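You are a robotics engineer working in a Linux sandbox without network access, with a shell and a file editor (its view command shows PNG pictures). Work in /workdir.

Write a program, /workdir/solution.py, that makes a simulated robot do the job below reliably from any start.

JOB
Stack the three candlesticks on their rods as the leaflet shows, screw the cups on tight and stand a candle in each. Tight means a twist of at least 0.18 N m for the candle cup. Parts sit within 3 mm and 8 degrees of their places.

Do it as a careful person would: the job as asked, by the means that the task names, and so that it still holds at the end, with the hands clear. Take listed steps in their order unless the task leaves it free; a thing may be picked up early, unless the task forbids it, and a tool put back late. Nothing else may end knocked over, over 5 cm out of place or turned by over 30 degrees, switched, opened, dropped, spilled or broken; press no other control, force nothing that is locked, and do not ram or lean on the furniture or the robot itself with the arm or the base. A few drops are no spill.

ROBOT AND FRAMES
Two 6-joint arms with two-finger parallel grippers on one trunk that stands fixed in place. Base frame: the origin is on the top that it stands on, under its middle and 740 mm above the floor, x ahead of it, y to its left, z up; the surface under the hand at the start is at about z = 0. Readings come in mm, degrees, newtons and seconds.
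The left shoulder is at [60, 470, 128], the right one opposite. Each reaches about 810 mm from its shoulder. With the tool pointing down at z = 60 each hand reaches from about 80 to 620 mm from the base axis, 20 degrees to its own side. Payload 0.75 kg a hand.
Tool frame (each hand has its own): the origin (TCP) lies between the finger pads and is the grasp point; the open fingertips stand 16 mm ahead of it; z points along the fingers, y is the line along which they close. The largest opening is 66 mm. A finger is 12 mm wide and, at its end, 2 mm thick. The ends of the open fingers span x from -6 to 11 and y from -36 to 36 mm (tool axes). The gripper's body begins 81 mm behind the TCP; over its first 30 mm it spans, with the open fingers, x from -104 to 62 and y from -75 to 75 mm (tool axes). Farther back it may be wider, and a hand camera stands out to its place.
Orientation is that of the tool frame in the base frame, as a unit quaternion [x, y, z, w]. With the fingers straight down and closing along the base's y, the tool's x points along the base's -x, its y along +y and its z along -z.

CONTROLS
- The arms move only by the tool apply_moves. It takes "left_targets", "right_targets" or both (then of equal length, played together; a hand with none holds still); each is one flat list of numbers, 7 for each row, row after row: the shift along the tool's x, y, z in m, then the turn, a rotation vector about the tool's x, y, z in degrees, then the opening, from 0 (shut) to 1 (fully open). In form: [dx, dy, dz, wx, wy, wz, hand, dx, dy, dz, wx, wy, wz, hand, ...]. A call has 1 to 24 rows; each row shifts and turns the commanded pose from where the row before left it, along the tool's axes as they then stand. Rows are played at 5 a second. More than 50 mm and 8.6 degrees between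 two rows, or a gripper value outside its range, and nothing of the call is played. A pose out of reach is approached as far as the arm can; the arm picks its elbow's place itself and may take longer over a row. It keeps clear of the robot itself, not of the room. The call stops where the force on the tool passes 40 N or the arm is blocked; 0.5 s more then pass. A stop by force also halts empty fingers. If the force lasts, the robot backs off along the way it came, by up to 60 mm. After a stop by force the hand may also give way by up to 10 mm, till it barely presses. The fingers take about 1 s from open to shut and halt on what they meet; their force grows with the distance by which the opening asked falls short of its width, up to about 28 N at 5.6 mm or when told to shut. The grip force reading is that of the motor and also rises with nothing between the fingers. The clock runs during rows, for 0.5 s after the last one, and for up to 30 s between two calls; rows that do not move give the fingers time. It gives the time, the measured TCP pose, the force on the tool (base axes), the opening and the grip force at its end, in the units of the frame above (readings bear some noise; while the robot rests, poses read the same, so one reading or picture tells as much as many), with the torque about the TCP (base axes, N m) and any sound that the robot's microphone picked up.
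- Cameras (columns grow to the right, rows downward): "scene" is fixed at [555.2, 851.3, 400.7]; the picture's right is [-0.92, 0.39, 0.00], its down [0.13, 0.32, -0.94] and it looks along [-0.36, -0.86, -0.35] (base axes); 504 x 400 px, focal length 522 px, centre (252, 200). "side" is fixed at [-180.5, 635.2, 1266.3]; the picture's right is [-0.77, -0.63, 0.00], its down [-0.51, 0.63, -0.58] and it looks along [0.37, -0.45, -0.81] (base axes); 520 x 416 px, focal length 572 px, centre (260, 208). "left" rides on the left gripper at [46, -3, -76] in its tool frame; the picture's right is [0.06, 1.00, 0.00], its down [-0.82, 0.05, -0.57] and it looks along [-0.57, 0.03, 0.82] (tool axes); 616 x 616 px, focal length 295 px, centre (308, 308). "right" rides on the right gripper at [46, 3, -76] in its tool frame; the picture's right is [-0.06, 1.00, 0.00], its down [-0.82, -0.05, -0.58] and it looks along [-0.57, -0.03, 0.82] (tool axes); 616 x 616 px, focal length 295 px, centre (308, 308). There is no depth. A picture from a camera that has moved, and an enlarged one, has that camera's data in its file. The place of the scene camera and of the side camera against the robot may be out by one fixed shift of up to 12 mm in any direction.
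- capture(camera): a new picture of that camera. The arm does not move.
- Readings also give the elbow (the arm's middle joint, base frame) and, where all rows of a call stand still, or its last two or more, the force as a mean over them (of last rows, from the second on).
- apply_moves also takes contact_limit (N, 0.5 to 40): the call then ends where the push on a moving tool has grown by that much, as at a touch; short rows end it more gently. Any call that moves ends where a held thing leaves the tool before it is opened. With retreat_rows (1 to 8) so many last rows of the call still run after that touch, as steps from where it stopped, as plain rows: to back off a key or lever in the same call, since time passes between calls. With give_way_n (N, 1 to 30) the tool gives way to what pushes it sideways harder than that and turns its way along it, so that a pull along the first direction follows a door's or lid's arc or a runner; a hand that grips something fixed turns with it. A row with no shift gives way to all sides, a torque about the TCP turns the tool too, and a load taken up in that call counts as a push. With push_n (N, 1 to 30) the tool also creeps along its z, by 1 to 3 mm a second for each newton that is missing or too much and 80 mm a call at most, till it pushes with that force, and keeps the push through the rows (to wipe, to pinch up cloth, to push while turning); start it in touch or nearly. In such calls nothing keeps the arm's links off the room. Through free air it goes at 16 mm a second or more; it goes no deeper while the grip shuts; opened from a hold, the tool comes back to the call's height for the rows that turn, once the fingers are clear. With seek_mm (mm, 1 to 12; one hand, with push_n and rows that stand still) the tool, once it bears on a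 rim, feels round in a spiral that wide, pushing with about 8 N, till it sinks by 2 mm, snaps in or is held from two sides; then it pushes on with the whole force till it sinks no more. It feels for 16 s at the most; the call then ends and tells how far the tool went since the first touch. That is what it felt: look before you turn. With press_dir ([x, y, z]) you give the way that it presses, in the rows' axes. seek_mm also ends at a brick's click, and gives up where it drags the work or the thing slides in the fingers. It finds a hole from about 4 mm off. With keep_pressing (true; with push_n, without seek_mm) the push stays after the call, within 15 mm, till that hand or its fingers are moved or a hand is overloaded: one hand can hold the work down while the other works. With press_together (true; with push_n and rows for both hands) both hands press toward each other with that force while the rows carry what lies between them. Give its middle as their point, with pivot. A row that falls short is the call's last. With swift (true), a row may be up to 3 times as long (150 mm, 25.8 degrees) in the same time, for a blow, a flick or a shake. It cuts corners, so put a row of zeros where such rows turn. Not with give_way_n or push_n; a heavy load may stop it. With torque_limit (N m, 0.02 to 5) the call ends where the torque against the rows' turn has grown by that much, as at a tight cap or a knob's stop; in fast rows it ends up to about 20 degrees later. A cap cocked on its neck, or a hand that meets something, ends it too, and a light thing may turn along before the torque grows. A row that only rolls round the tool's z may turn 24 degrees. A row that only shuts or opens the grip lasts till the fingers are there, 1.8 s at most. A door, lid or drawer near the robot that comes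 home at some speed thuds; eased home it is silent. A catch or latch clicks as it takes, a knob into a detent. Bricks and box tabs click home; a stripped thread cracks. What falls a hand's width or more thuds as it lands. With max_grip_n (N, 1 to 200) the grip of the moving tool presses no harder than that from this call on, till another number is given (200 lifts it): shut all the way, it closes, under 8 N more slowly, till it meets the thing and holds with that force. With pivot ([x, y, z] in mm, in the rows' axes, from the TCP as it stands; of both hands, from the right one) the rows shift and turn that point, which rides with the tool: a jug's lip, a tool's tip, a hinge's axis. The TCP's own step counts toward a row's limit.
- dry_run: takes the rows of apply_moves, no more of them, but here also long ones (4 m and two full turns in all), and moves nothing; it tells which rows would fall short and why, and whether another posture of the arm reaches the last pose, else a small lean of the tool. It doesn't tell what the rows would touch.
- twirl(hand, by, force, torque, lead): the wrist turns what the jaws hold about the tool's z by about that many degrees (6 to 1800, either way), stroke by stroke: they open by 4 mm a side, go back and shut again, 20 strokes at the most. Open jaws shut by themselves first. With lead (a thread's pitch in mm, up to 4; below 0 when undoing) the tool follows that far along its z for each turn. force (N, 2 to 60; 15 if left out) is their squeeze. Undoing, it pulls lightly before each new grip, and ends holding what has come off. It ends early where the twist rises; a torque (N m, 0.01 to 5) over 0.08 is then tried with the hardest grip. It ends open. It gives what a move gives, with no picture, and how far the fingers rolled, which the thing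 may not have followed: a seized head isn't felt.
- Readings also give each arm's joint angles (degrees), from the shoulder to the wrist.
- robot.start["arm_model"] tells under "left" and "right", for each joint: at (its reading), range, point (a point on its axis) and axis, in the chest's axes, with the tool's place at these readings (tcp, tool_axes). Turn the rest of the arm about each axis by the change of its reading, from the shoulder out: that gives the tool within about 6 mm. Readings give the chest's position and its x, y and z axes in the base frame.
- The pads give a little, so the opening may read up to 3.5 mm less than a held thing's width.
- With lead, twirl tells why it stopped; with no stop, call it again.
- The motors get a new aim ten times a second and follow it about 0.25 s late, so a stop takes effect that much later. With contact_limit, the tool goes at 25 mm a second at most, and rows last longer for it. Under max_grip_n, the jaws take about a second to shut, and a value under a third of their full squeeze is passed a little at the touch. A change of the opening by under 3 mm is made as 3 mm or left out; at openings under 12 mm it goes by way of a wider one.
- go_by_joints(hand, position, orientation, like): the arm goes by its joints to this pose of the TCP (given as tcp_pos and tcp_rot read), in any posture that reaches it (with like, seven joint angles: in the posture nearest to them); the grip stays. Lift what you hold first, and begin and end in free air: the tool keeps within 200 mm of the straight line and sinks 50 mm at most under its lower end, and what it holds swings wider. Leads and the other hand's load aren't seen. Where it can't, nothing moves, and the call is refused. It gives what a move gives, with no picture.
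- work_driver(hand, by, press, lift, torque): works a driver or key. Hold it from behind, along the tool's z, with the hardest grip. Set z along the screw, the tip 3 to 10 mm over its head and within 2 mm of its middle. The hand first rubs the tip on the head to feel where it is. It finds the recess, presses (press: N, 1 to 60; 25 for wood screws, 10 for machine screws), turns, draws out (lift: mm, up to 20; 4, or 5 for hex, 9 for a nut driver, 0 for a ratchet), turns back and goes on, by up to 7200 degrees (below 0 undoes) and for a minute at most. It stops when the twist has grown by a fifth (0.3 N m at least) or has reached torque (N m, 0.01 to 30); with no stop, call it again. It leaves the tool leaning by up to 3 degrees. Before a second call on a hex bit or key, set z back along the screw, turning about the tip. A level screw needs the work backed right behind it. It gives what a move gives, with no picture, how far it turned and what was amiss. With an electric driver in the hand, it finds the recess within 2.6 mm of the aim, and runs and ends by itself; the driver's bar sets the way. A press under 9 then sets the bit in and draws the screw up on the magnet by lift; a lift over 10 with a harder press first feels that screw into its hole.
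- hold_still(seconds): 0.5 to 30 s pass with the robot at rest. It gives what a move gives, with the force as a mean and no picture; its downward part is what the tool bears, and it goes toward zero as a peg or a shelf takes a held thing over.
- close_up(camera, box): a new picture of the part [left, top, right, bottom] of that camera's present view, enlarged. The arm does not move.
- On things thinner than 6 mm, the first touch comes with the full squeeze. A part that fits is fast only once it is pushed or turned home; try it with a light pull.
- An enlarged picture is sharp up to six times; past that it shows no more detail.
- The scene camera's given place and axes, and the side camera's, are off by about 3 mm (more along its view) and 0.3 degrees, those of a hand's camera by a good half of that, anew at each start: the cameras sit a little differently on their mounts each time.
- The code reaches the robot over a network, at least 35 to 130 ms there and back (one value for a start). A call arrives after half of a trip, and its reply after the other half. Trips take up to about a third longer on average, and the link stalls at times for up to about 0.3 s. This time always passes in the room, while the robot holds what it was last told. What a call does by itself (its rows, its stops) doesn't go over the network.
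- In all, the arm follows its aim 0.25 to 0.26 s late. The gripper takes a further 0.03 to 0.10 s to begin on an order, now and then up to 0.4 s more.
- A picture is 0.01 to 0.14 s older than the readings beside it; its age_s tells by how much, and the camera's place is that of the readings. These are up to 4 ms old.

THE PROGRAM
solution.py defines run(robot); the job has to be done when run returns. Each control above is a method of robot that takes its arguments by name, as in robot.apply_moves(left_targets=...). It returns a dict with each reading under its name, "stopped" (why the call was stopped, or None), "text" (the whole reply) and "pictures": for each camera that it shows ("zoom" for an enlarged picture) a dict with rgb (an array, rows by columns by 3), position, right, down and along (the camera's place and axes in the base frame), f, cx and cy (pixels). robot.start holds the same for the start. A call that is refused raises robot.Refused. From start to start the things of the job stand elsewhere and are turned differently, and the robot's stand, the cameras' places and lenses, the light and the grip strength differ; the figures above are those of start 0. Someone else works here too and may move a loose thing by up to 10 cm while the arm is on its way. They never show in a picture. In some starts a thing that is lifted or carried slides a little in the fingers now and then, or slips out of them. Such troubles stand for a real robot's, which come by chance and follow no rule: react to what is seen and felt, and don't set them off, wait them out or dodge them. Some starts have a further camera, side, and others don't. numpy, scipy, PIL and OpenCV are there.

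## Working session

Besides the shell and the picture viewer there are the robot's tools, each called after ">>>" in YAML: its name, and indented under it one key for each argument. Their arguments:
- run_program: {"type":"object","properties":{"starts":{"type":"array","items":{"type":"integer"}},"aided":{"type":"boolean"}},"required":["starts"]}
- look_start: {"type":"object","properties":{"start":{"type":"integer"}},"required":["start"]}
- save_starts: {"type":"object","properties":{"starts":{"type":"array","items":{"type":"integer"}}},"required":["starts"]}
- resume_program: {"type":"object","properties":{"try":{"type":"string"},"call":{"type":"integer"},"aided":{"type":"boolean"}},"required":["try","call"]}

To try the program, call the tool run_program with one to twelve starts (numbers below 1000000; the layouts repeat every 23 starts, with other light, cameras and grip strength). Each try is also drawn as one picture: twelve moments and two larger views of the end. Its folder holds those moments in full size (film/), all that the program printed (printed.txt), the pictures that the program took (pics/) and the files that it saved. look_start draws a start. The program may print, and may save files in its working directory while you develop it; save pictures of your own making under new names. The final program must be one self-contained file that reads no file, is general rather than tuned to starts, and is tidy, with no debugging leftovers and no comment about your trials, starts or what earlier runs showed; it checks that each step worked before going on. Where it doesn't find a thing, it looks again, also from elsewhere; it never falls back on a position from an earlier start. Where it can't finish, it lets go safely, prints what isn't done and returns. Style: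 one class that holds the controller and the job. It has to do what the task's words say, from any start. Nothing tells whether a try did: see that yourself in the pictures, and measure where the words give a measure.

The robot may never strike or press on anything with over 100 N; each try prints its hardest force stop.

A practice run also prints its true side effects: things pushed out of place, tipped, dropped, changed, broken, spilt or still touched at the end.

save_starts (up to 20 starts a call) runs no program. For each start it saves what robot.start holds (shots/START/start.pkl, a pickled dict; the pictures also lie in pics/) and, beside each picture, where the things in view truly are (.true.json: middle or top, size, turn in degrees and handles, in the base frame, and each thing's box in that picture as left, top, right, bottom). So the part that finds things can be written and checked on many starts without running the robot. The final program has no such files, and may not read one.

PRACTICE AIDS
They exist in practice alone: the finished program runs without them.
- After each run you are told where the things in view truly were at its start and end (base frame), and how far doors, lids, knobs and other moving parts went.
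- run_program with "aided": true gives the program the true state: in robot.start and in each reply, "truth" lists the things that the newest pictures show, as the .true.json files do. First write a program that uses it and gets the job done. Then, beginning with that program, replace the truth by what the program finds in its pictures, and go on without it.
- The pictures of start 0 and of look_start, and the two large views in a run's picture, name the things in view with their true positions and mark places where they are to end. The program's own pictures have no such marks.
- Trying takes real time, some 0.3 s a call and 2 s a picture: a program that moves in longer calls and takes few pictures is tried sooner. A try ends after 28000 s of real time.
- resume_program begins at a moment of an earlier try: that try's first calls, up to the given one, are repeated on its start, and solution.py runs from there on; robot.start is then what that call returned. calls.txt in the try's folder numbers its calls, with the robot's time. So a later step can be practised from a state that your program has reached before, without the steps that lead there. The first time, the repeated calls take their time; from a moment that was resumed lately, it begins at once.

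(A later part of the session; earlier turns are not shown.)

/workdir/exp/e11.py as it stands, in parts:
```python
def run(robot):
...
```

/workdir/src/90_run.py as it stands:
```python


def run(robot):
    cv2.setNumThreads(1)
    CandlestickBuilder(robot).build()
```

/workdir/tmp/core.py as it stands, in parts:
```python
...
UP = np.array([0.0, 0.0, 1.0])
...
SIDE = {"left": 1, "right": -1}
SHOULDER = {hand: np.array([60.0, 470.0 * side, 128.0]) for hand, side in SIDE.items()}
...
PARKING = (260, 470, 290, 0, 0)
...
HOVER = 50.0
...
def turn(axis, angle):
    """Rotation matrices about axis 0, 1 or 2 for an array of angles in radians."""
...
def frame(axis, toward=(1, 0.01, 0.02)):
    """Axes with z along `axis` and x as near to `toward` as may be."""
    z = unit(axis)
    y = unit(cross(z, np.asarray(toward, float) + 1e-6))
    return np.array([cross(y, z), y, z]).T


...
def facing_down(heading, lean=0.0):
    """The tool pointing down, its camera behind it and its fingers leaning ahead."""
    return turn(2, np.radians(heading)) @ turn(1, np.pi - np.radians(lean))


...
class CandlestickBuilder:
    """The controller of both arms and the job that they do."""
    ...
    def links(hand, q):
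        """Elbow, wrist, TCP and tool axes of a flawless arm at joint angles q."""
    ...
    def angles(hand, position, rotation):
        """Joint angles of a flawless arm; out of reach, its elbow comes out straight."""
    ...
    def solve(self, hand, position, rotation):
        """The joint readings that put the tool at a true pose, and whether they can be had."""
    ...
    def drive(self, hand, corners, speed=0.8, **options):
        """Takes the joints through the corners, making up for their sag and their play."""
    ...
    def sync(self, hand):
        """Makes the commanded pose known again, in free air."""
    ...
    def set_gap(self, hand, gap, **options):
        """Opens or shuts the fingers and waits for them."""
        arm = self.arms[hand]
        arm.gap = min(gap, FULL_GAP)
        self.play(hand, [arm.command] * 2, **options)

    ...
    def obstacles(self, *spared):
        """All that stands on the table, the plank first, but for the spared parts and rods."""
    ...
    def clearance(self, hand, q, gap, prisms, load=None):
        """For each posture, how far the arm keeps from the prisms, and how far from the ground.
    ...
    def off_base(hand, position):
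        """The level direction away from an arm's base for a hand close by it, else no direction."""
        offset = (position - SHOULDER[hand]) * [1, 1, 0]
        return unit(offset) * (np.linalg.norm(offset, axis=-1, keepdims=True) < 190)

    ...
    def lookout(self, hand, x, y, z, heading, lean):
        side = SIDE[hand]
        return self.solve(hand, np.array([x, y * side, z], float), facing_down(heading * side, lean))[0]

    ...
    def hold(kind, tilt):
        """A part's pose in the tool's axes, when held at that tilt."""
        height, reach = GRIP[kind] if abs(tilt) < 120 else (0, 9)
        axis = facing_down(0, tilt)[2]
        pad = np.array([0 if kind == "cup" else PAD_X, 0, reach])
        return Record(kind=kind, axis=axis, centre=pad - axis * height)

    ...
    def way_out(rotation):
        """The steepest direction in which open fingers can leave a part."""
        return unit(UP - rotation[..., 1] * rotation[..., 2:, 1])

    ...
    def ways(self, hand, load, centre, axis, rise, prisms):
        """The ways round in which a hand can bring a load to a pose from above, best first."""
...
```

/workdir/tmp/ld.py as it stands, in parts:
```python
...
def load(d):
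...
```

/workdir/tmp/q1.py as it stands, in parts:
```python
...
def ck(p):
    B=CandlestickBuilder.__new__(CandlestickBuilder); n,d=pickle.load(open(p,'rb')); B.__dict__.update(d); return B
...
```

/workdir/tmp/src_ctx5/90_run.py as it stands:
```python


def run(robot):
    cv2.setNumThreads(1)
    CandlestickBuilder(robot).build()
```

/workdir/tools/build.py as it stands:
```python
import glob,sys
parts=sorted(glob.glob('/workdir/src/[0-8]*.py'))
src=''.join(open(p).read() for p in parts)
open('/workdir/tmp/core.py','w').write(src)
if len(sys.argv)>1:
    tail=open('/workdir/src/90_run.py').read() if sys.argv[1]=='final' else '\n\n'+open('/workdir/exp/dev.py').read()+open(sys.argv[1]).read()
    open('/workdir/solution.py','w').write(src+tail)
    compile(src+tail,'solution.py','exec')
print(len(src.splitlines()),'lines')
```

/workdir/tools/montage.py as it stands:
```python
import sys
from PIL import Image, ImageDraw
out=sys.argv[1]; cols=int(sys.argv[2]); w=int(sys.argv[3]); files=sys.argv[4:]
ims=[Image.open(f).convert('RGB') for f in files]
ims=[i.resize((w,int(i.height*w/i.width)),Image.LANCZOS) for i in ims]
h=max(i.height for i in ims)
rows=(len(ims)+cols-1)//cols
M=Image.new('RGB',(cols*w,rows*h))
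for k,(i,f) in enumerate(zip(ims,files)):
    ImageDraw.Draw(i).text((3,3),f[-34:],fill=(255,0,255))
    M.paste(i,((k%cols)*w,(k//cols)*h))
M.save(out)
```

```bash
cd /workdir; grep -vE "inspect|load" runs/035_start129/log.txt | cut -c1-170 | sed 's/  */ /g'
```

```text
802 MOVE cup t=1116 real=0 cpu=1
802 pick right cup [ 351.7 -447.7 26. ] [0. 0. 1.] tilt 0
811 gap 30.80
812 PLANK ([312.0, -31.0, 97.0], -91.0, 0) q6 -9.7 tcp [350.5 -38.3 225.8] F [-14.8 -21.1 -12.8] T -0.02 gap 30.80
815 PLANK ([312.0, -31.0, 97.0], -91.0, 0) q6 -6.2 tcp [316.5 -34. 225.5] F [15.1 24.6 10.1] T 0.09 gap 30.80
816 PLANK ([312.0, -31.0, 97.0], -91.0, 0) q6 -6.1 tcp [316. -32.9 223.3] F [14.3 22.8 9.9] T 0.05 gap 30.80
817 PLANK ([312.0, -31.0, 97.0], -91.0, 0) q6 -6.1 tcp [316.1 -32.5 220.2] F [12.7 22.1 9.6] T 0.04 gap 30.80
817 lined [316.1 -33.1 202. ] off [-0.1 0.1 5.2]
818 PLANK ([312.0, -31.0, 97.0], -91.0, 0) q6 -5.9 tcp [316.1 -32.5 209.8] F [13.9 22.2 10.6] T 0.04 gap 30.80
820 PLANK ([311.0, -32.0, 97.0], -92.0, 0) q6 165.5 tcp [315.4 -33.3 209.3] F [ -2.7 -5.2 -11.5] T 0.05 gap 30.40
820 twist to 165 0.08 T 0.05 gap 30.40 moved [-0.7 -0.8 -0.5]
822 PLANK ([311.0, -32.0, 97.0], -92.0, 0) q6 165.4 tcp [315.4 -33.3 209.3] F [11.5 20.1 13.1] T -0.08 gap 30.40
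823 PLANK ([311.0, -32.0, 97.0], -92.0, 0) q6 165.2 tcp [315.3 -33.6 209.4] F [ 1.2 2. -0.2] T -0.02 gap 55.50
824 PLANK ([311.0, -32.0, 97.0], -92.0, 0) q6 -163.3 tcp [315.3 -34.5 209.4] F [-3.2 -4. -3. ] T -0.06 gap 55.50
824 twist to -163 T -0.06 gap 55.50 moved [-0. -0.9 -0. ]
826 PLANK ([311.0, -32.0, 97.0], -92.0, 0) q6 -163.6 tcp [315.4 -33.5 209.5] F [ -8.1 -16.4 -6.4] T 0.04 gap 55.50
827 PLANK ([311.0, -32.0, 97.0], -92.0, 0) q6 -163.6 tcp [315.4 -33.3 209.6] F [ -8.1 -14.7 -5.1] T 0.02 gap 55.50
828 PLANK ([311.0, -32.0, 97.0], -92.0, 0) q6 -163.7 tcp [315.4 -33.2 209.6] F [ -6.5 -12.2 -6.3] T -0.01 gap 55.50
829 PLANK ([311.0, -32.0, 97.0], -92.0, 0) q6 -163.7 tcp [315.2 -33.4 208.5] F [-11.4 -20.7 -4.5] T 0.03 gap 30.40
830 PLANK ([311.0, -32.0, 97.0], -92.0, 0) q6 -164.0 tcp [315.2 -33.7 208.4] F [11. 19.3 17.2] T -0.08 gap 30.40
832 PLANK ([310.0, -33.0, 97.0], -92.0, 0) q6 165.6 tcp [314.2 -34.5 207.5] F [ 7.5 12.5 12.3] T 0.07 gap 30.40
832 twist to 166 0.08 T 0.07 gap 30.40 moved [-0.9 -0.8 -0.9]
833 PLANK ([310.0, -33.0, 97.0], -92.0, 0) q6 165.8 tcp [314.1 -34.5 207.5] F [11.6 18.9 11.9] T -0.07 gap 30.40
834 PLANK ([310.0, -33.0, 97.0], -92.0, 0) q6 165.5 tcp [314.5 -34.9 207.6] F [4.7 7.3 2.4] T -0.04 gap 56.20
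835 PLANK ([310.0, -33.0, 97.0], -92.0, 0) q6 -163.0 tcp [313.9 -36. 210. ] F [ -9.5 -16.4 -8.7] T -0.03 gap 56.20
835 twist to -163 T -0.03 gap 56.20 moved [-0.5 -1.1 2.4]
837 PLANK ([310.0, -33.0, 97.0], -92.0, 0) q6 -163.6 tcp [315. -35.2 207.5] F [-12.9 -20.5 -10. ] T -0.04 gap 56.20
838 PLANK ([310.0, -33.0, 97.0], -92.0, 0) q6 -162.9 tcp [313.8 -34.3 207.8] F [ -9.1 -16.2 -8. ] T 0.04 gap 56.20
839 PLANK ([310.0, -33.0, 97.0], -92.0, 0) q6 -163.4 tcp [313.5 -34.3 208.7] F [-12.1 -20.5 -10.5] T -0.01 gap 56.20
840 PLANK ([310.0, -33.0, 97.0], -92.0, 0) q6 -163.4 tcp [314. -34. 208.4] F [-11.9 -20. -10.1] T 0.03 gap 56.20
841 PLANK ([310.0, -33.0, 97.0], -92.0, 0) q6 -163.6 tcp [314.4 -34.1 208.6] F [-3. -3.4 1.3] T -0.06 gap 30.40
842 PLANK ([310.0, -33.0, 97.0], -92.0, 0) q6 -163.6 tcp [314.4 -34.2 208.5] F [10. 18.5 15.4] T -0.01 gap 30.40
844 PLANK ([310.0, -33.0, 97.0], -92.0, 0) q6 165.2 tcp [314.4 -34.4 206.8] F [3.1 5.2 6.4] T 0.08 gap 30.40
844 twist to 165 0.08 T 0.08 gap 30.40 moved [ 0. -0.2 -1.7]
845 PLANK ([310.0, -33.0, 97.0], -92.0, 0) q6 165.0 tcp [314.1 -34.5 206.7] F [ 9.9 16.8 12.9] T -0.04 gap 30.40
846 PLANK ([310.0, -33.0, 97.0], -92.0, 0) q6 165.0 tcp [314.1 -34.6 206.8] F [ 0.2 -0.3 -1.2] T 0.02 gap 56.20
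847 PLANK ([310.0, -33.0, 97.0], -92.0, 0) q6 -163.0 tcp [314.5 -35.2 206.1] F [ 8. 13.3 6.5] T -0.03 gap 56.20
847 twist to -163 T -0.03 gap 56.20 moved [ 0.4 -0.6 -0.7]
849 PLANK ([310.0, -33.0, 97.0], -92.0, 0) q6 -163.6 tcp [313.1 -35.1 208. ] F [-11.1 -20.4 -10.6] T -0.01 gap 56.20
850 PLANK ([310.0, -33.0, 97.0], -92.0, 0) q6 -163.6 tcp [314.1 -35.3 208. ] F [-12.3 -19.4 -10.3] T -0.03 gap 56.20
851 PLANK ([310.0, -33.0, 97.0], -92.0, 0) q6 -163.6 tcp [314.5 -35. 208.1] F [ -7.1 -13.3 -6.3] T -0.03 gap 56.20
852 PLANK ([310.0, -33.0, 97.0], -92.0, 0) q6 -163.7 tcp [314.2 -34.8 208.4] F [-12. -19.8 -2.3] T -0.02 gap 30.40
853 PLANK ([310.0, -33.0, 97.0], -92.0, 0) q6 -164.1 tcp [314. -35.1 208.3] F [10.6 19.3 15.6] T -0.06 gap 30.40
855 PLANK ([309.0, -35.0, 97.0], -92.0, 0) q6 165.3 tcp [313.2 -36.4 206.5] F [3.3 5.3 8.3] T 0.04 gap 30.40
855 twist to 165 0.08 T 0.04 gap 30.40 moved [-0.8 -1.3 -1.8]
856 PLANK ([309.0, -35.0, 97.0], -92.0, 0) q6 165.3 tcp [313.2 -36.3 206.5] F [10.1 18. 11.4] T -0.06 gap 30.40
857 PLANK ([309.0, -35.0, 97.0], -92.0, 0) q6 165.0 tcp [313.2 -36.2 205.8] F [ 7.7 13.5 7.2] T -0.07 gap 56.20
858 PLANK ([309.0, -35.0, 97.0], -92.0, 0) q6 -162.9 tcp [313. -36.4 203.5] F [10. 15.7 7.1] T -0.02 gap 56.20
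858 twist to -163 T -0.02 gap 56.20 moved [-0.2 -0.2 -2.3]
860 PLANK ([309.0, -35.0, 97.0], -92.0, 0) q6 -163.4 tcp [312.7 -37.6 205.3] F [-12.6 -20. -10.3] T -0.08 gap 56.20
861 PLANK ([309.0, -35.0, 97.0], -92.0, 0) q6 -163.4 tcp [313.9 -36.1 206.4] F [-11.9 -20.9 -10.3] T -0.04 gap 56.20
862 PLANK ([309.0, -35.0, 97.0], -92.0, 0) q6 -163.4 tcp [313.5 -35.8 204.6] F [-0.3 -0.7 3.6] T -0.03 gap 56.20
863 PLANK ([309.0, -35.0, 97.0], -92.0, 0) q6 -163.5 tcp [314.3 -35.5 203.9] F [-3.5 -6.3 -0.1] T 0.05 gap 30.80
864 PLANK ([309.0, -35.0, 97.0], -92.0, 0) q6 -163.6 tcp [314.1 -35.7 203.8] F [ 6.4 10.5 9.9] T 0.05 gap 30.80
866 STOP apply_moves stopped in row 10 (right hand): the torque grew by the amount asked
866 PLANK ([309.0, -35.0, 97.0], -92.0, 0) q6 135.2 tcp [313.1 -35.9 202.5] F [-1.4 -2.4 0.3] T -0.18 gap 30.80
866 twist to 135 0.08 T -0.18 gap 30.80 moved [-1. -0.2 -1.3]
867 PLANK ([309.0, -35.0, 97.0], -92.0, 0) q6 134.9 tcp [313. -35.9 202.5] F [-1.7 -2.9 0.2] T -0.16 gap 30.80
868 PLANK ([309.0, -35.0, 97.0], -92.0, 0) q6 134.4 tcp [313.1 -35.9 202.5] F [-1.7 -3.2 -1.8] T -0.03 gap 55.90
869 PLANK ([309.0, -35.0, 97.0], -92.0, 0) q6 134.5 tcp [313.1 -35.8 202.6] F [-1.2 -1.8 -1.6] T 0.01 gap 55.90
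870 PLANK ([309.0, -35.0, 97.0], -92.0, 0) q6 133.5 tcp [313.3 -35.4 218.4] F [-11.6 -21.4 -10.6] T -0.01 gap 55.90
872 PLANK ([309.0, -35.0, 97.0], -92.0, 0) q6 -28.5 tcp [313.3 -35.6 219.1] F [-2.8 -4.9 -4.6] T -0.05 gap 55.90
872 twist to -29 T -0.05 gap 55.90 moved [ 0. -0.5 -0.3]
874 PLANK ([309.0, -35.0, 97.0], -92.0, 0) q6 -28.4 tcp [314. -35.3 208. ] F [12.9 22.8 8.2] T -0.02 gap 55.90
875 PLANK ([309.0, -35.0, 97.0], -92.0, 0) q6 -28.3 tcp [313.2 -34.8 207.7] F [10.2 16.3 5.6] T 0.04 gap 55.90
876 PLANK ([309.0, -35.0, 97.0], -92.0, 0) q6 -28.2 tcp [312.9 -34.5 205.7] F [5.2 7.6 1.6] T 0.00 gap 55.90
877 PLANK ([309.0, -35.0, 97.0], -92.0, 0) q6 -28.3 tcp [313.2 -34.5 205. ] F [11.6 21. 8.5] T 0.01 gap 55.90
878 PLANK ([309.0, -35.0, 97.0], -92.0, 0) q6 -28.3 tcp [313.4 -34.6 205. ] F [ 9.6 18.2 4.8] T -0.02 gap 31.20
879 PLANK ([309.0, -35.0, 97.0], -92.0, 0) q6 -28.3 tcp [313.3 -34.7 205. ] F [ 5.8 9. 15.4] T 0.02 gap 31.20
880 STOP apply_moves stopped in row 13 (right hand): the torque grew by the amount asked
880 PLANK ([309.0, -35.0, 97.0], -92.0, 0) q6 -2.1 tcp [314.1 -35.1 204.3] F [-2. -2.2 -0.3] T -0.37 gap 30.40
880 twist to -2 0.26 T -0.37 gap 30.40 moved [ 0.8 -0.4 -0.7]
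881 PLANK ([309.0, -35.0, 97.0], -92.0, 0) q6 0.7 tcp [314.2 -35.1 204.3] F [-1.8 -4.8 -0.3] T 0.45 gap 30.40
881 twist to 1 1.00 T 0.45 gap 30.40 moved [0. 0. 0.]
882 PLANK ([309.0, -35.0, 97.0], -92.0, 0) q6 0.8 tcp [314.2 -35.1 204.3] F [ 8.1 15.4 12. ] T -0.35 gap 30.40
883 PLANK ([309.0, -35.0, 97.0], -92.0, 0) q6 -0.4 tcp [313.8 -35.5 203.3] F [ 6.9 11.4 6.2] T -0.01 gap 56.20
884 PLANK ([309.0, -35.0, 97.0], -92.0, 0) q6 -0.4 tcp [313.7 -35.6 203.1] F [ 6.9 11.2 6.9] T -0.01 gap 56.20
885 PLANK ([309.0, -35.0, 97.0], -92.0, 0) q6 -1.7 tcp [314. -35.3 219.8] F [-12.2 -20.6 -11.6] T 0.01 gap 56.20
887 PLANK ([309.0, -35.0, 97.0], -92.0, 0) q6 -2.0 tcp [314.9 -36. 269.5] F [ -7.9 -11.3 -7.1] T 0.01 gap 56.20
```

```bash
cd /workdir && ls runs/034_start129/pics | grep png | awk -F_ '$1>=810 && $1<=893' | tr '\n' ' '; ls runs/034_start129/film; python3 tools/montage.py tmp/m.png 4 300 $(ls runs/034_start129/pics/*.png | awk -F'[/_]' '$5>=812 && $5<=893')
```

```text
818_zoom.png 830_zoom.png 844_zoom.png 859_zoom.png 862_zoom.png 868_zoom.png 870_zoom.png 871_zoom.png 879_zoom.png 884_zoom.png 00_0s.png
01_53s.png
02_112s.png
03_177s.png
04_281s.png
05_447s.png
06_616s.png
07_805s.png
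08_992s.png
09_1221s.png
10_1508s.png
11_1808s.png
```

```bash
cd /workdir && ls runs/034_start129/pics | head -8; ls runs/034_start129/pics | grep png | sort -n | tail -70 | tr '\n' ' '; grep -c "close_up\|capture" runs/034_start129/calls.txt; cat runs/034_start129/pics/818_zoom.json
```

```text
000_left.json
000_left.png
000_right.json
000_right.png
000_scene.json
000_scene.png
000_side.json
000_side.png
982_zoom.png 984_zoom.png 990_zoom.png 993_zoom.png 994_zoom.png 996_zoom.png 997_zoom.png 1002_zoom.png 1003_zoom.png 1006_left.png 1008_left.png 1010_left.png 1012_left.png 1014_left.png 1016_left.png 1018_left.png 1020_left.png 1022_left.png 1025_left.png 1028_left.png 1031_left.png 1034_right.png 1036_right.png 1038_right.png 1041_right.png 1043_right.png 1045_right.png 1047_right.png 1049_right.png 1051_right.png 1053_right.png 1056_right.png 1059_right.png 1062_zoom.png 1064_zoom.png 1067_zoom.png 1069_zoom.png 1075_zoom.png 1077_zoom.png 1078_zoom.png 1090_zoom.png 1094_zoom.png 1105_zoom.png 1116_zoom.png 1128_zoom.png 1144_zoom.png 1158_zoom.png 1160_zoom.png 1166_zoom.png 1169_zoom.png 1170_zoom.png 1178_zoom.png 1180_zoom.png 1186_zoom.png 1188_zoom.png 1189_zoom.png 1203_zoom.png 1205_zoom.png 1211_zoom.png 1213_zoom.png 1219_zoom.png 1221_zoom.png 1227_zoom.png 1231_zoom.png 1237_zoom.png 1240_zoom.png 1246_zoom.png 1248_zoom.png 1249_zoom.png 1258_zoom.png 437
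{"position": [331.6, 30.8, 223.6], "right": [-0.9457, -0.3243, 0.0223], "down": [-0.2528, 0.7769, 0.5767], "along": [-0.2044, 0.5397, -0.8167], "f": 1016.4, "cx": 344.1, "cy": 430.2, "age_s": 0.045}
```

```bash
cd /workdir && python3 - <<'E'
import glob,os,subprocess
d='runs/034_start129'
calls=[int(l.split()[0]) for l in open(d+'/calls.txt') if 'close_up' in l or 'capture' in l]
pics=sorted([p for p in glob.glob(d+'/pics/*.png') if not os.path.basename(p).startswith('000')],key=lambda p:int(os.path.basename(p).split('_')[0]))
print(len(calls),len(pics))
sel=[(c,p) for c,p in zip(calls,pics) if 813<=c<=892]; print([(c,os.path.basename(p)) for c,p in sel])
subprocess.run(['python3','tools/montage.py','tmp/m.png','5','300']+[p for c,p in sel])
E
```

```text
437 437
[(813, '870_zoom.png'), (814, '871_zoom.png'), (822, '879_zoom.png'), (826, '884_zoom.png'), (839, '897_zoom.png'), (852, '910_zoom.png'), (864, '923_zoom.png'), (878, '937_zoom.png'), (892, '951_zoom.png')]
```

View /workdir/tmp/m.png

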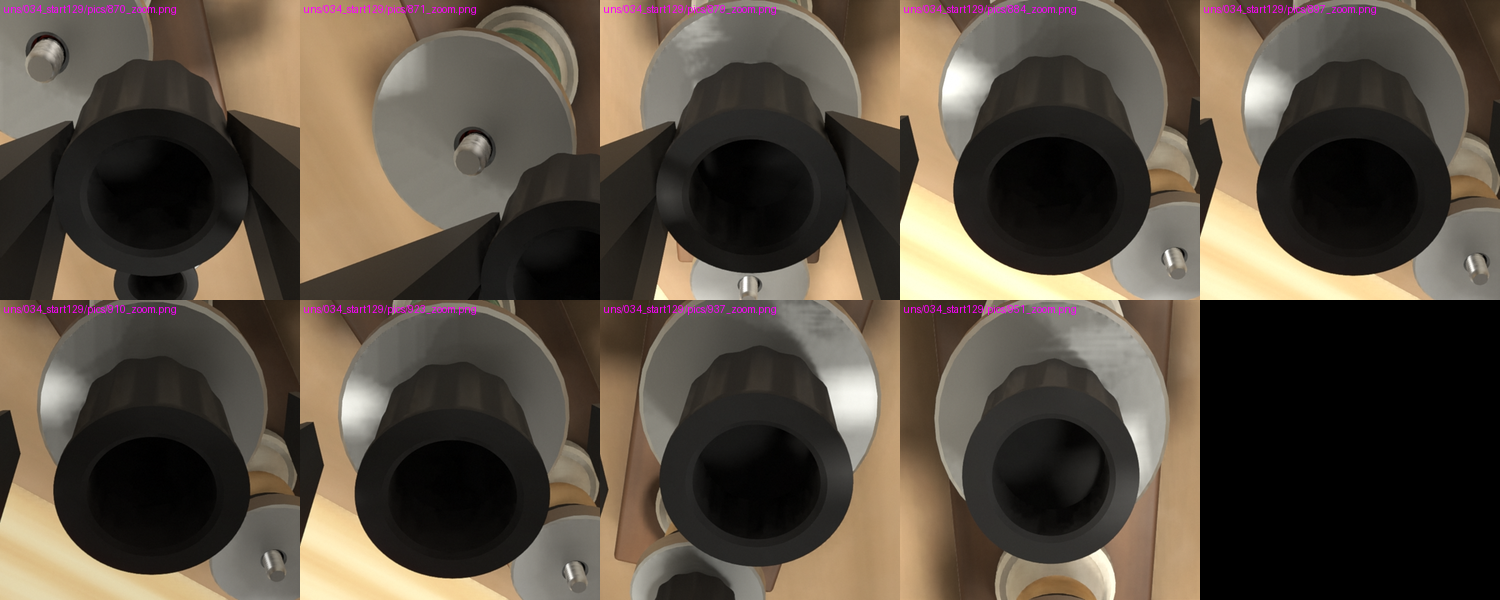

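```bash
cd /workdir && awk '$1>=892 && $1<=1030' runs/034_start129/log.txt | cut -c1-170| sed 's/  */ /g'; python3 - <<'E'
import glob,os,subprocess
d='runs/034_start129'
calls=[int(l.split()[0]) for l in open(d+'/calls.txt') if 'close_up' in l or 'capture' in l]
pics=sorted([p for p in glob.glob(d+'/pics/*.png') if not os.path.basename(p).startswith('000')],key=lambda p:int(os.path.basename(p).split('_')[0]))
sel=[(c,p) for c,p in zip(calls,pics) if 893<=c<=945]; print([(c,os.path.basename(p)) for c,p in sel])
subprocess.run(['python3','tools/montage.py','tmp/m.png','6','250']+[p for c,p in sel])
E
```

```text
892 inspect cup OK sc 0.45 col 0.92 at [313.5 -38.1 191.2] d [-0.2 -1.1 0.2] tilt 0.2
892 MOVE cup t=1284 real=1867 cpu=106
892 pick left cup [438.7 304.6 26.1] [0. 0. 1.] tilt -40
895 inspect cup OK sc 0.52 col 0.89 at [437.2 305.1 27.1] d [-1.4 0.6 1. ] tilt 2.1
901 inspect cup OK sc 0.52 col 0.85 at [435.9 306. 72.3] d [-0. 0.2 -0.8] tilt 0.6
901 load [-4.8 0.2 12.5] t -40.0 y 0.7
901 gap 30.80
901 set_down left [450. -60. 26.] [0. 0. 1.]
903 inspect cup OK sc 0.54 col 0.89 at [452.3 -61.1 53.6] d [-0.1 0.1 -0. ] tilt 0.4
903 load [-4.9 0.2 12.4] t -40.0 y 0.5
907 adopt cup [450. -60. 26.] [0. 0. 1.] 
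909 inspect cup OK sc 0.58 col 0.89 at [449.5 -60.8 25.9] d [-0.5 -0.8 -0.1] tilt 0.7
909 MOVE cup t=1311 real=1890 cpu=107
909 pick right cup [449.5 -60.8 25.9] [0. 0. 1.] tilt 0
912 inspect cup OK sc 0.48 col 0.86 at [448.1 -60.8 25.6] d [-1.4 -0. -0.2] tilt 0.4
918 inspect cup OK sc 0.41 col 0.78 at [448.9 -62.3 72.6] d [ 0.3 -0. -0.5] tilt 0.4
918 load [ 0. -0.2 13.8] t 0.2 y 0.1
918 gap 30.40
920 inspect cup OK sc 0.42 col 0.90 at [ 334.5 -120.3 151.7] d [ 0. -0. -0.] tilt 0.6
920 load [ 0. -0.2 13.8] t 0.2 y 0.2
921 inspect rod REJECTED sc 0.09 col 1.00 at [ 318.9 -134.6 146.5] d [ 4.7 -1.6 16.5] tilt 0.0
922 inspect rod REJECTED sc 0.15 col 1.00 at [ 308. -144.7 109.5] d [ -6.2 -11.7 -20.5] tilt 0.0
922 SETBACK line_up a rod was not where it had been
922 set_down right [450. -60. 26.] [0. 0. 1.]
924 inspect cup OK sc 0.41 col 0.83 at [447.8 -59.6 49.4] d [0.3 0.3 1.5] tilt 0.3
924 load [-0.4 -0.2 12.3] t -0.4 y 0.3
928 adopt cup [450. -60. 26.] [0. 0. 1.] 
930 inspect cup OK sc 0.48 col 0.87 at [449.7 -62. 25.1] d [-0.3 -2. -0.9] tilt 0.2
933 inspect cup REJECTED sc 0.04 col 0.14 at [323.2 74.3 131.5] d [ 4.9 6.2 -4.5] tilt 0.0
934 inspect cup REJECTED sc 0.12 col 0.34 at [331.8 71.8 138.2] d [13.6 3.7 2.2] tilt 0.0
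936 inspect cup REJECTED sc 0.04 col 0.00 at [321.2 75.4 144.8] d [3. 7.3 8.8] tilt 0.0
937 inspect cup REJECTED sc 0.04 col 0.00 at [321.7 63.4 153. ] d [ 3.5 -4.7 17. ] tilt 0.0
941 inspect cup REJECTED sc 0.02 col 0.01 at [323.3 61.1 144.9] d [ 5.1 -6.9 8.9] tilt 0.0
942 inspect cup REJECTED sc 0.03 col 0.02 at [323.8 58.5 151. ] d [ 5.6 -9.5 15. ] tilt 0.0
1000 inspect cup OK sc 0.45 col 0.84 at [356.4 53.7 137.3] d [ 4.1 -0. 1.3] tilt 0.0
1002 inspect cup OK sc 0.44 col 0.85 at [314.6 -37.3 193.2] d [2.9 0.3 2.2] tilt 0.0
1005 inspect rod OK sc 0.28 col 1.00 at [ 271.7 -128.1 129.7] d [ 0.7 0.9 -0.3] tilt 0.0
1005 rods [array([356.4, 53.7, 130. ]), array([314.6, -37.3, 185. ]), array([ 271.6, -128.3, 130. ])]
1005 MOVE cup t=1487 real=2020 cpu=110
1005 pick right cup [449.7 -62. 25.1] [0. 0. 1.] tilt 0
1007 inspect cup OK sc 0.49 col 0.86 at [449.6 -61.8 25.4] d [-0.1 0.2 0.3] tilt 0.3
1013 inspect cup OK sc 0.40 col 0.78 at [448.5 -60.1 74.5] d [-0.4 -0.6 0.1] tilt 0.6
1013 load [-0.2 -0.2 14.4] t 0.3 y 0.3
1013 gap 30.80
1015 inspect cup OK sc 0.42 col 0.73 at [ 276. -105. 157.9] d [-0. 0. -0.1] tilt 0.1
1015 load [-0.3 -0.2 14.4] t 0.2 y 0.2
1016 inspect rod OK sc 0.44 col 1.00 at [ 272. -128. 131.7] d [0.4 0.3 1.7] tilt 0.0
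1023 lined [ 271.8 -127.7 147. ] off [-1. -0.8 1.5]
1026 twist to 166 0.08 T 0.05 gap 30.80 moved [ 0.4 0.9 -0.7]
1027 inspect cup OK sc 0.43 col 0.84 at [ 272.2 -127.3 140.8] d [-0. -0.1 0. ] tilt 0.5
1027 load [-0.4 -0.2 14.4] t 0.3 y 0.2
1030 twist to -163 T 0.00 gap 55.90 moved [ 0.8 -0.3 -0.1]
[(895, '955_zoom.png'), (901, '961_zoom.png'), (903, '963_zoom.png'), (909, '969_zoom.png'), (912, '972_zoom.png'), (918, '978_zoom.png'), (920, '980_zoom.png'), (921, '981_zoom.png'), (922, '982_zoom.png'), (924, '984_zoom.png'), (930, '990_zoom.png'), (933, '993_zoom.png'), (934, '994_zoom.png'), (936, '996_zoom.png'), (937, '997_zoom.png'), (941, '1002_zoom.png'), (942, '1003_zoom.png'), (945, '1006_left.png')]
```

View /workdir/tmp/m.png

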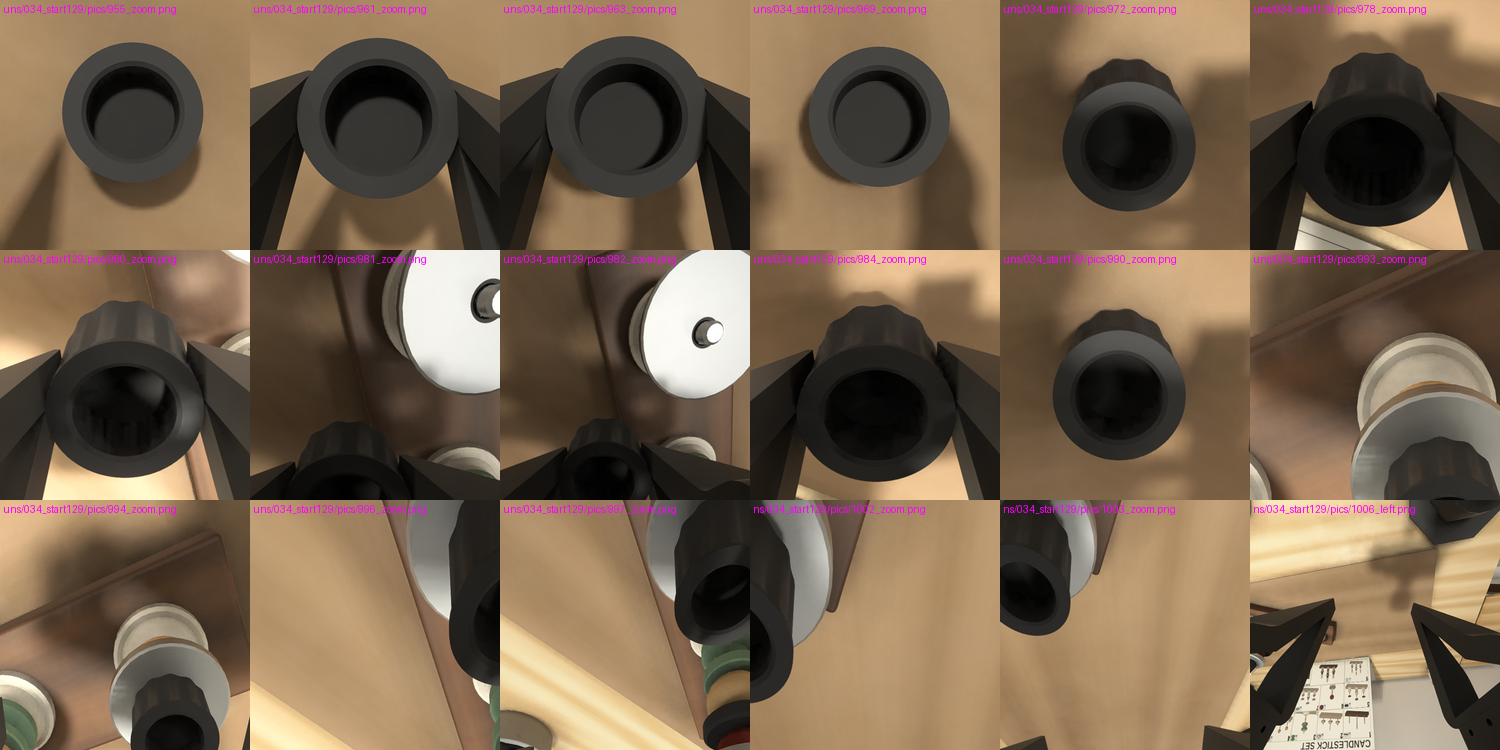

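```bash
cd /workdir && python3 - <<'E'
import json,numpy as np
from PIL import Image
def ang(n,p,q,org):
    j=json.load(open(f'runs/034_start129/pics/{n}_zoom.json')); W=Image.open(f'runs/034_start129/pics/{n}_zoom.png').size[0]
    A=np.array([j['right'],j['down'],j['along']]); out=[]
    for u in (p,q):
        u=(np.array(u)-org)*W/300; r=np.r_[(u-[j['cx'],j['cy']])/j['f'],1]@A
        out.append(np.array(j['position'])+r*(41-j['position'][2])/r[2])
    d=out[1]-out[0]; return round(np.degrees(np.arctan2(d[1],d[0]))%180,1)
print('813',ang(870,(205,0),(227,110),(0,0)))
print('878',ang(937,(640,340),(615,555),(600,300)))
print('892',ang(951,(1172,310),(1155,598),(900,300)))
E
```

```text
813 92.6
878 71.4
892 70.7
```

```bash
cd /workdir && cat exp/e10.py; tail -45 runs/033_start107/log.txt | cut -c1-200; awk '$1>=603' runs/034_start130/log.txt | grep -E "pick |inspect|load" | cut -c1-150 | sed 's/  */ /g'
```

```text
def ckl(p):
    B=CandlestickBuilder.__new__(CandlestickBuilder); n,d=pickle.load(open(p,'rb')); B.__dict__.update(d); B.shunned=[]; return B
def run(robot):
    A=CandlestickBuilder(robot); t0=time.time(); out=[]
    for h in SIDE: A.sync(h)
    for h in SIDE: A.drive(h,[A.lookout(h,*PARKING)])
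    for run_,n,kind in [('032_start107',559,'small bead'),('032_start112',1227,'candle'),('032_start100',1020,'candle'),('032_start93',539,'small bead')]:
        C=ckl('/workdir/runs/%s/ck_%d.pkl'%(run_,n)); part=min([p for p in C.parts if p.kind==kind],key=lambda p:min(np.linalg.norm(p.centre-s) for s in SHOULDER.values()))
        h='left' if part.centre[1]>0 else 'right'; away=unit((part.centre-SHOULDER[h])*[1,1,0]); print(run_,part.centre,part.axis)
        gap=C.opening(kind); A.set_gap(h,gap); A.set_gap(h,gap)
        def ok(w,s,gap=gap):
            P=[w.position+away*(s+25)+UP*90]+[w.position+away*s+C.way_out(w.rotation)*z for z in (30,15,0)]
            q=C.solve(h,np.array(P),w.rotation)[0]; Q=np.vstack([np.linspace(A.arms[h].command,q[0],8),[x-C.lag(x,0) for x in q[1:]]])
            P,RR=C.links(h,Q)[2:]; back=np.swapaxes(RR[:-1],1,2)
            rows=np.c_[np.einsum('nij,nj->ni',back,np.diff(P,axis=0))/1000,Rotation.from_matrix(back@RR[1:]).as_rotvec(degrees=True),np.full(len(back),gap/66)]
            return 'fall short' not in robot.dry_run(**{h+'_targets':rows.ravel().tolist()})['text']
        for tilt in TILTS:
            ways=C.ways(h,C.hold(kind,tilt),part.centre,part.axis,HOVER,C.obstacles(part)); txt=''
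            for w in ways[:8]:
                lo,hi=-8,24
                while hi-lo>2:
                    m=(lo+hi)//2
                    if ok(w,m): hi=m
                    else: lo=m
                txt+=' %.0f/%.0f:%d'%(w.cost,np.degrees(w.q[5]),hi)
            if txt: print('  ',tilt,txt)
    print(time.time()-t0)
603 inspect disc OK sc 0.47 col 0.78 at [207.9 4.2 103.4] d [0.1 0.1 0.4] tilt 0.4
603 pick left small bead [191.1 448.1 10.4] [0. 0. 1.] tilt -40
606 inspect small bead OK sc 0.58 col 0.81 at [186.8 449.7 10.3] d [-4.3 1.7 -0.2] tilt 0.3
622 pick left small bead [186.8 449.7 10.3] [0. 0. 1.] tilt -40
624 inspect small bead OK sc 0.59 col 0.79 at [186.6 449.5 10.2] d [-0.2 -0.2 -0.1] tilt 0.4
693 pick left small bead [186.6 449.5 10.2] [0. 0. 1.] tilt -40
696 inspect small bead OK sc 0.58 col 0.80 at [186.5 449.5 10.1] d [-0.1 -0.1 -0.1] tilt 0.3
712 pick left small bead [186.5 449.5 10.1] [0. 0. 1.] tilt -40
714 inspect small bead OK sc 0.57 col 0.80 at [186.7 448. 9.9] d [ 0.2 -1.4 -0.2] tilt 0.3
730 pick left small bead [186.7 448. 9.9] [0. 0. 1.] tilt 40
733 inspect small bead OK sc 0.56 col 0.79 at [186.5 449.7 9.9] d [-0.2 1.7 0. ] tilt 0.3
803 pick left small bead [186.5 449.7 9.9] [0. 0. 1.] tilt -40
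806 inspect small bead OK sc 0.59 col 0.80 at [186.5 449.6 10.1] d [ 0. -0.1 0.2] tilt 0.3
822 pick left small bead [186.5 449.6 10.1] [0. 0. 1.] tilt -40
824 inspect small bead OK sc 0.57 col 0.80 at [186.8 448.3 10. ] d [ 0.3 -1.3 -0.1] tilt 0.3
840 pick left small bead [186.8 448.3 10. ] [0. 0. 1.] tilt 40
843 inspect small bead OK sc 0.56 col 0.78 at [186.6 449.9 9.9] d [-0.2 1.6 -0.1] tilt 0.3
859 pick left small bead [186.6 449.9 9.9] [0. 0. 1.] tilt -40
862 inspect small bead OK sc 0.58 col 0.81 at [187. 449.4 10.2] d [ 0.4 -0.5 0.3] tilt 0.4
873 inspect small bead OK sc 0.58 col 0.79 at [183.9 449. 10. ] d [-3. -0.4 -0.2] tilt 0.3
873 SETBACK pick the fingers missed a small bead
873 pick left small bead [183.9 449. 10. ] [0. 0. 1.] tilt -40
875 inspect small bead OK sc 0.57 col 0.82 at [183.8 448.6 10.1] d [-0.1 -0.4 0.2] tilt 0.4tail: cannot open 'runs/033_start107/log.txt' for reading: No such file or directory
```

```bash
cd /workdir && cat > exp/e12.py <<'E'
def run(robot):
    A=CandlestickBuilder(robot); t0=time.time(); F=open('log.txt','w',buffering=1); out=[]
    for h in SIDE: A.sync(h)
    for h in SIDE: A.drive(h,[A.lookout(h,*PARKING)])
    h='left'; S=SHOULDER[h]*[1,1,0]
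    def ok(p,R,away,gap):
        P=np.array([p+away*50+UP*110,p+away*25+UP*20,p+away*6,p])
        q=A.angles(h,P,np.array([R]*4)); Q=np.vstack([np.linspace(A.arms[h].command,q[0],8),q[1:]])
        P,RR=A.links(h,Q)[2:]; back=np.swapaxes(RR[:-1],1,2)
        rows=np.c_[np.einsum('nij,nj->ni',back,np.diff(P,axis=0))/1000,Rotation.from_matrix(back@RR[1:]).as_rotvec(degrees=True),np.full(len(back),gap/66)]
        t=robot.dry_run(**{h+'_targets':rows.ravel().tolist()})['text']
        return 'fall short' not in t,t
    def edge(az,z,tilt,head,flip,gap,roll=0):
        away=turn(2,np.radians(az))[:,0]
        R=facing_down(az+head,-tilt)@turn(2,np.radians(180*flip+roll-2*flip))
        lo,hi=95,175
        while hi-lo>0.7:
            m=(lo+hi)/2
            if ok(S+away*m+UP*z,R,away,gap)[0]: hi=m
            else: lo=m
        out.append((az,z,tilt,head,flip,gap,roll,hi)); return hi
    def row(tag,vals): F.write(str(tag)+' '+' '.join('%.0f'%v for v in vals)+'\n')
    for gap in (42,0,66):
        A.set_gap(h,gap); A.set_gap(h,gap)
        for flip in (0,1):
            row(('gap',gap,'flip',flip,'tilts 0,15,30,40,50,60,75'),[edge(-9,16,t,0,flip,gap) for t in (0,15,30,40,50,60,75)])
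    gap=42; A.set_gap(h,gap); A.set_gap(h,gap)
    for t in (30,45):
        row(('tilt',t,'z 6,16,26,36,50,70,90'),[edge(-9,z,t,0,0,gap) for z in (6,16,26,36,50,70,90)])
        row(('tilt',t,'head -45..45'),[edge(-9,16,t,hd,0,gap) for hd in range(-45,46,15)])
        row(('tilt',t,'az -60..60'),[edge(az,16,t,0,0,gap) for az in range(-60,61,15)])
        row(('tilt',t,'roll -45..45'),[edge(-9,16,t,0,0,gap,r) for r in range(-45,46,15)])
    F.write(ok(S+[110,0,16],facing_down(0,-45),np.array([1.,0,0]),42)[1]+'\n')
    pickle.dump(out,open('probe.pkl','wb')); print(time.time()-t0)
E
python3 tools/build.py exp/e12.py
```

```text
1876 lines
```

>>> run_program:
  starts: [130]

```text
start 130: the program ran to its end; ended at 109 s after 727 calls; force stops 0; side effects: none; picture: runs/036_start130/film.png
truly, at the start (base frame, mm): candlestick plank middle [318.0, 7.0, 97.0], turned -173.0 degrees; bell foot middle [483.0, -145.0, 21.0], turned 71.0 degrees; large bead middle [198.0, -385.0, 25.0], turned 1.0 degrees; turned disc middle [190.0, -242.0, 15.0], turned 80.0 degrees; drip plate middle [455.0, -379.0, 14.0], turned 160.0 degrees; dinner candle middle [493.0, -227.0, 52.0], turned 132.0 degrees; bell foot middle [324.0, 246.0, 21.0], turned -7.0 degrees; turned spool middle [270.0, -151.0, 26.0], turned -100.0 degrees; large bead middle [397.0, 416.0, 25.0], turned 125.0 degrees; turned disc middle [185.0, 132.0, 15.0], turned 31.0 degrees; small bead middle [184.0, 449.0, 11.0], turned 172.0 degrees; drip plate middle [496.0, 324.0, 14.0], turned -45.0 degrees; dinner candle middle [116.0, -150.0, 11.0], turned -89.0 degrees; bell foot middle [312.0, 399.0, 21.0], turned -168.0 degrees; large bead middle [491.0, 236.0, 25.0], turned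 65.0 degrees; turned disc middle [160.0, 228.0, 12.0], turned -82.0 degrees
truly, at the end (base frame, mm): candlestick plank middle [318.0, 7.0, 97.0], turned -173.0 degrees; bell foot middle [483.0, -145.0, 21.0], turned 71.0 degrees; large bead middle [198.0, -385.0, 25.0], turned 1.0 degrees; turned disc middle [190.0, -242.0, 15.0], turned 80.0 degrees; drip plate middle [455.0, -379.0, 14.0], turned 160.0 degrees; dinner candle middle [493.0, -227.0, 52.0], turned 132.0 degrees; bell foot middle [324.0, 246.0, 21.0], turned -7.0 degrees; turned spool middle [270.0, -151.0, 26.0], turned -100.0 degrees; large bead middle [397.0, 416.0, 25.0], turned 125.0 degrees; turned disc middle [185.0, 132.0, 15.0], turned 31.0 degrees; small bead middle [184.0, 449.0, 11.0], turned 172.0 degrees; drip plate middle [496.0, 324.0, 14.0], turned -45.0 degrees; dinner candle middle [116.0, -150.0, 11.0], turned -89.0 degrees; bell foot middle [312.0, 399.0, 21.0], turned -168.0 degrees; large bead middle [491.0, 236.0, 25.0], turned 65.0 degrees; turned disc middle [160.0, 228.0, 12.0], turned -82.0 degrees
119.11034917831421
```

```bash
cd /workdir && cat runs/036_start130/log.txt | cut -c1-400
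```

```text
('gap', 42, 'flip', 0, 'tilts 0,15,30,40,50,60,75') 138 124 116 114 111 116 118
('gap', 42, 'flip', 1, 'tilts 0,15,30,40,50,60,75') 175 175 175 175 175 175 175
('gap', 0, 'flip', 0, 'tilts 0,15,30,40,50,60,75') 138 124 116 113 111 113 114
('gap', 0, 'flip', 1, 'tilts 0,15,30,40,50,60,75') 175 175 175 175 175 175 175
('gap', 66, 'flip', 0, 'tilts 0,15,30,40,50,60,75') 136 121 114 112 109 115 116
('gap', 66, 'flip', 1, 'tilts 0,15,30,40,50,60,75') 175 175 175 175 175 175 175
('tilt', 30, 'z 6,16,26,36,50,70,90') 113 116 120 123 127 127 127
('tilt', 30, 'head -45..45') 143 133 124 116 119 128 138
('tilt', 30, 'az -60..60') 119 118 118 117 115 119 118 119 118
('tilt', 30, 'roll -45..45') 128 124 119 116 124 131 138
('tilt', 45, 'z 6,16,26,36,50,70,90') 104 111 118 126 128 128 126
('tilt', 45, 'head -45..45') 139 129 120 111 115 123 129
('tilt', 45, 'az -60..60') 116 119 113 113 111 114 114 119 114
('tilt', 45, 'roll -45..45') 124 121 116 111 121 128 135
left hand would fall short: row 10 (row 10: the arm would meet the robot's body; short by 3.0 mm and 0.0 degrees; no clear posture reaches the last pose from here; it does with the tool turned by [0.0, 15.0, 0.0] degrees about the base axes)
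```

```bash
cd /workdir && cat tmp/q1.py; cat > tmp/r1.py <<'E'
import sys; sys.path.insert(0,'/workdir/tmp')
from q1 import *
B=ck('/workdir/runs/034_start130/ck_622.pkl'); part=[p for p in B.parts if p.kind=='small bead'][0]; h='left'
print(np.degrees(B.arms[h].errors[:3]), B.arms[h].errors[3])
for tilt in (-15,-40,-50,30,40,50):
    for w in B.ways(h,B.hold('small bead',tilt),part.centre,part.axis,HOVER,B.obstacles(part))[:4]:
        _,_,p,R=B.links(h,w.q); o=p-SHOULDER[h]; az=np.degrees(np.arctan2(o[1],o[0])); Rl=turn(2,-np.radians(az))@R
        print(tilt,'cost %.0f'%w.cost,'q',np.degrees(w.q),'r %.1f z %.1f'%(np.hypot(*o[:2]),p[2]),'true',w.position,'toolz',Rl[:,2]*100,'tooly',Rl[:,1]*100)
E
python3 tmp/r1.py
```

```text
import sys,pickle; sys.path.insert(0,'/workdir/tmp')
from core import *
np.set_printoptions(precision=1,suppress=True,linewidth=200)
def ck(p):
    B=CandlestickBuilder.__new__(CandlestickBuilder); n,d=pickle.load(open(p,'rb')); B.__dict__.update(d); return B
if __name__=='__main__':
  for n in (469,484,1360):
    B=ck('runs/032_start112/ck_%d.pkl'%n)
    a=B.arms['right']; print(n,np.degrees(a.aim),[x for x in B.links('right',a.aim)[:3]])
  print(np.array(B.fixtures)); print(B.mat)
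[[-0.1  0.2  0.6  0.3 -1.3 -1.2]
 [ 0.1 -0.1 -0.2  0.2 -0.8  0.1]
 [ 0.1 -0.5 -0.2 -0.3 -0.8  0.1]] [ 0.   0.  -0.  -0.4 -0.6  0.8]
-40 cost 39 q [-22.8   6.7 139.8   8.9  74.8   8.7] r 133.6 z 20.1 true [192.7 445.4  15.9] toolz [-59.9  29.  -74.6] tooly [45.1 89.2 -1.6]
-40 cost 41 q [-19.    7.1 139.    6.4  75.3   6.7] r 134.0 z 20.1 true [193.2 446.2  15.9] toolz [-63.   21.3 -74.6] tooly [33.6 94.2 -1.5]
-40 cost 48 q [-26.7   6.  140.7  11.3  74.1  10.7] r 133.2 z 20.1 true [192.1 444.7  15.9] toolz [-55.9  36.2 -74.6] tooly [55.9 82.9 -1.6]
-40 cost 54 q [ 19.6   3.7 144.3 -18.   71.6 -13.3] r 132.0 z 20.2 true [191.8 455.   15.9] toolz [-40.5 -52.9 -74.6] tooly [-78.6  61.8  -1.1]
30 cost 87 q [ 12.2  -4.9 147.7 -14.4  66.9 164.1] r 128.8 z 22.9 true [188.9 451.5  19.1] toolz [-36.2 -38.1 -85.1] tooly [ 71.8 -69.6   0.6]
30 cost 109 q [ -27.5   -4.2  147.    12.8   67.4 -163.3] r 128.7 z 22.9 true [188.5 447.6  19.1] toolz [-39.5  34.7 -85.1] tooly [-68.1 -73.2   1.8]
40 cost 64 q [ -34.1    3.4  143.7   16.4   72.7 -165.1] r 130.1 z 22.7 true [189.  446.1  18.4] toolz [-44.3  49.7 -74.6] tooly [-76.  -65.    1.9]
40 cost 77 q [ 23.1   1.5 146.5 -20.7  70.9 164.6] r 129.9 z 22.8 true [189.3 453.2  18.4] toolz [-32.2 -58.3 -74.6] tooly [ 86.9 -49.5   1.1]
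50 cost 106 q [ -44.9    9.9  143.1   22.3   76.3 -165.9] r 130.7 z 22.2 true [188.4 444.4  17.6] toolz [-36.5  69.5 -61.9] tooly [-89.2 -45.1   1.9]
```

```bash
cd /workdir && cat > tmp/r2.py <<'E'
import sys; sys.path.insert(0,'/workdir/tmp')
from q1 import *
B=ck('/workdir/runs/034_start130/ck_622.pkl'); part=[p for p in B.parts if p.kind=='small bead'][0]; h='left'
print([(p.kind,p.centre) for p in B.parts]); prisms=B.obstacles(part)
load=B.hold('small bead',-40)
rotation = frame(UP) @ turn(2, np.radians(np.arange(0, 360, 7.5))) @ frame(load.axis).T
position = part.centre - rotation @ load.centre
above = position + B.way_out(rotation) * 50 + B.off_base(h, position) * 50 / 3
for p,a,R in zip(position,above,rotation):
    if R[0,2]>-0.45: continue
    q,u=B.solve(h,np.array([p,a]),np.array([R,R]))
    f,g=B.clearance(h,q,42,prisms)
    each=np.array([B.clearance(h,q,42,pr[None])[0] for pr in prisms])
    print('%.0f'%np.degrees(np.arctan2(-R[1,2],-R[0,2])),u,f,g,'own',B.clearance(h,q,42,prisms[:1])[0],'worst',prisms[each.min(1).argmin()][:6])
E
python3 tmp/r2.py
```

```text
[('plate', array([297.3, 173.1,  14. ])), ('cup', array([337.4, -97.2,  25.8])), ('cup', array([ 379.8, -259.4,   26. ])), ('plate', array([502.5, 323. ,  14. ])), ('cup', array([391.2, 334.3,  26.1])), ('candle', array([ 497.7, -229.8,   49.1])), ('small bead', array([186.8, 449.7,  10.3])), ('plate', array([ 458.6, -381.6,   14. ])), ('candle', array([ 247.6, -522.6,   10.2])), ('candle', array([538.7, -93.4,  14.1]))]
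-44 [ True  True] [ 1.6 17.7] [ 0.3 42.9] own [ 1.6 17.7] worst [304.2  29.7  41.    0.  150.   45. ]
-36 [ True  True] [ 3.3 19.6] [ 0.3 42.9] own [ 3.3 19.6] worst [304.2  29.7  41.    0.  150.   45. ]
-29 [ True  True] [ 5.4 21.8] [-1.6 42.9] own [ 5.4 21.8] worst [304.2  29.7  41.    0.  150.   45. ]
-21 [ True  True] [ 7.8 24.3] [-4.2 42.9] own [ 7.8 24.3] worst [304.2  29.7  41.    0.  150.   45. ]
-14 [ True  True] [10.6 27.1] [-7.1 42.9] own [10.6 27.1] worst [304.2  29.7  41.    0.  150.   45. ]
-6 [ True  True] [13.5 30.1] [-7.1 42.9] own [13.5 30.1] worst [304.2  29.7  41.    0.  150.   45. ]
1 [ True  True] [12.6 30.7] [-7.1 42.9] own [14.3 30.7] worst [ 60. 470.  22. 105.   0.   0.]
9 [ True  True] [ 9.7 27.8] [-7.1 42.9] own [11.5 27.8] worst [ 60. 470.  22. 105.   0.   0.]
16 [ True  True] [ 7.  25.2] [-7.  42.9] own [ 8.9 25.2] worst [ 60. 470.  22. 105.   0.   0.]
24 [ True  True] [ 4.6 22.7] [-5.9 42.9] own [ 6.5 22.7] worst [ 60. 470.  22. 105.   0.   0.]
31 [ True  True] [ 2.5 20.6] [-4.5 42.9] own [ 4.4 20.6] worst [ 60. 470.  22. 105.   0.   0.]
39 [ True  True] [ 0.8 18.7] [-2.8 42.9] own [ 2.6 18.7] worst [ 60. 470.  22. 105.   0.   0.]
```

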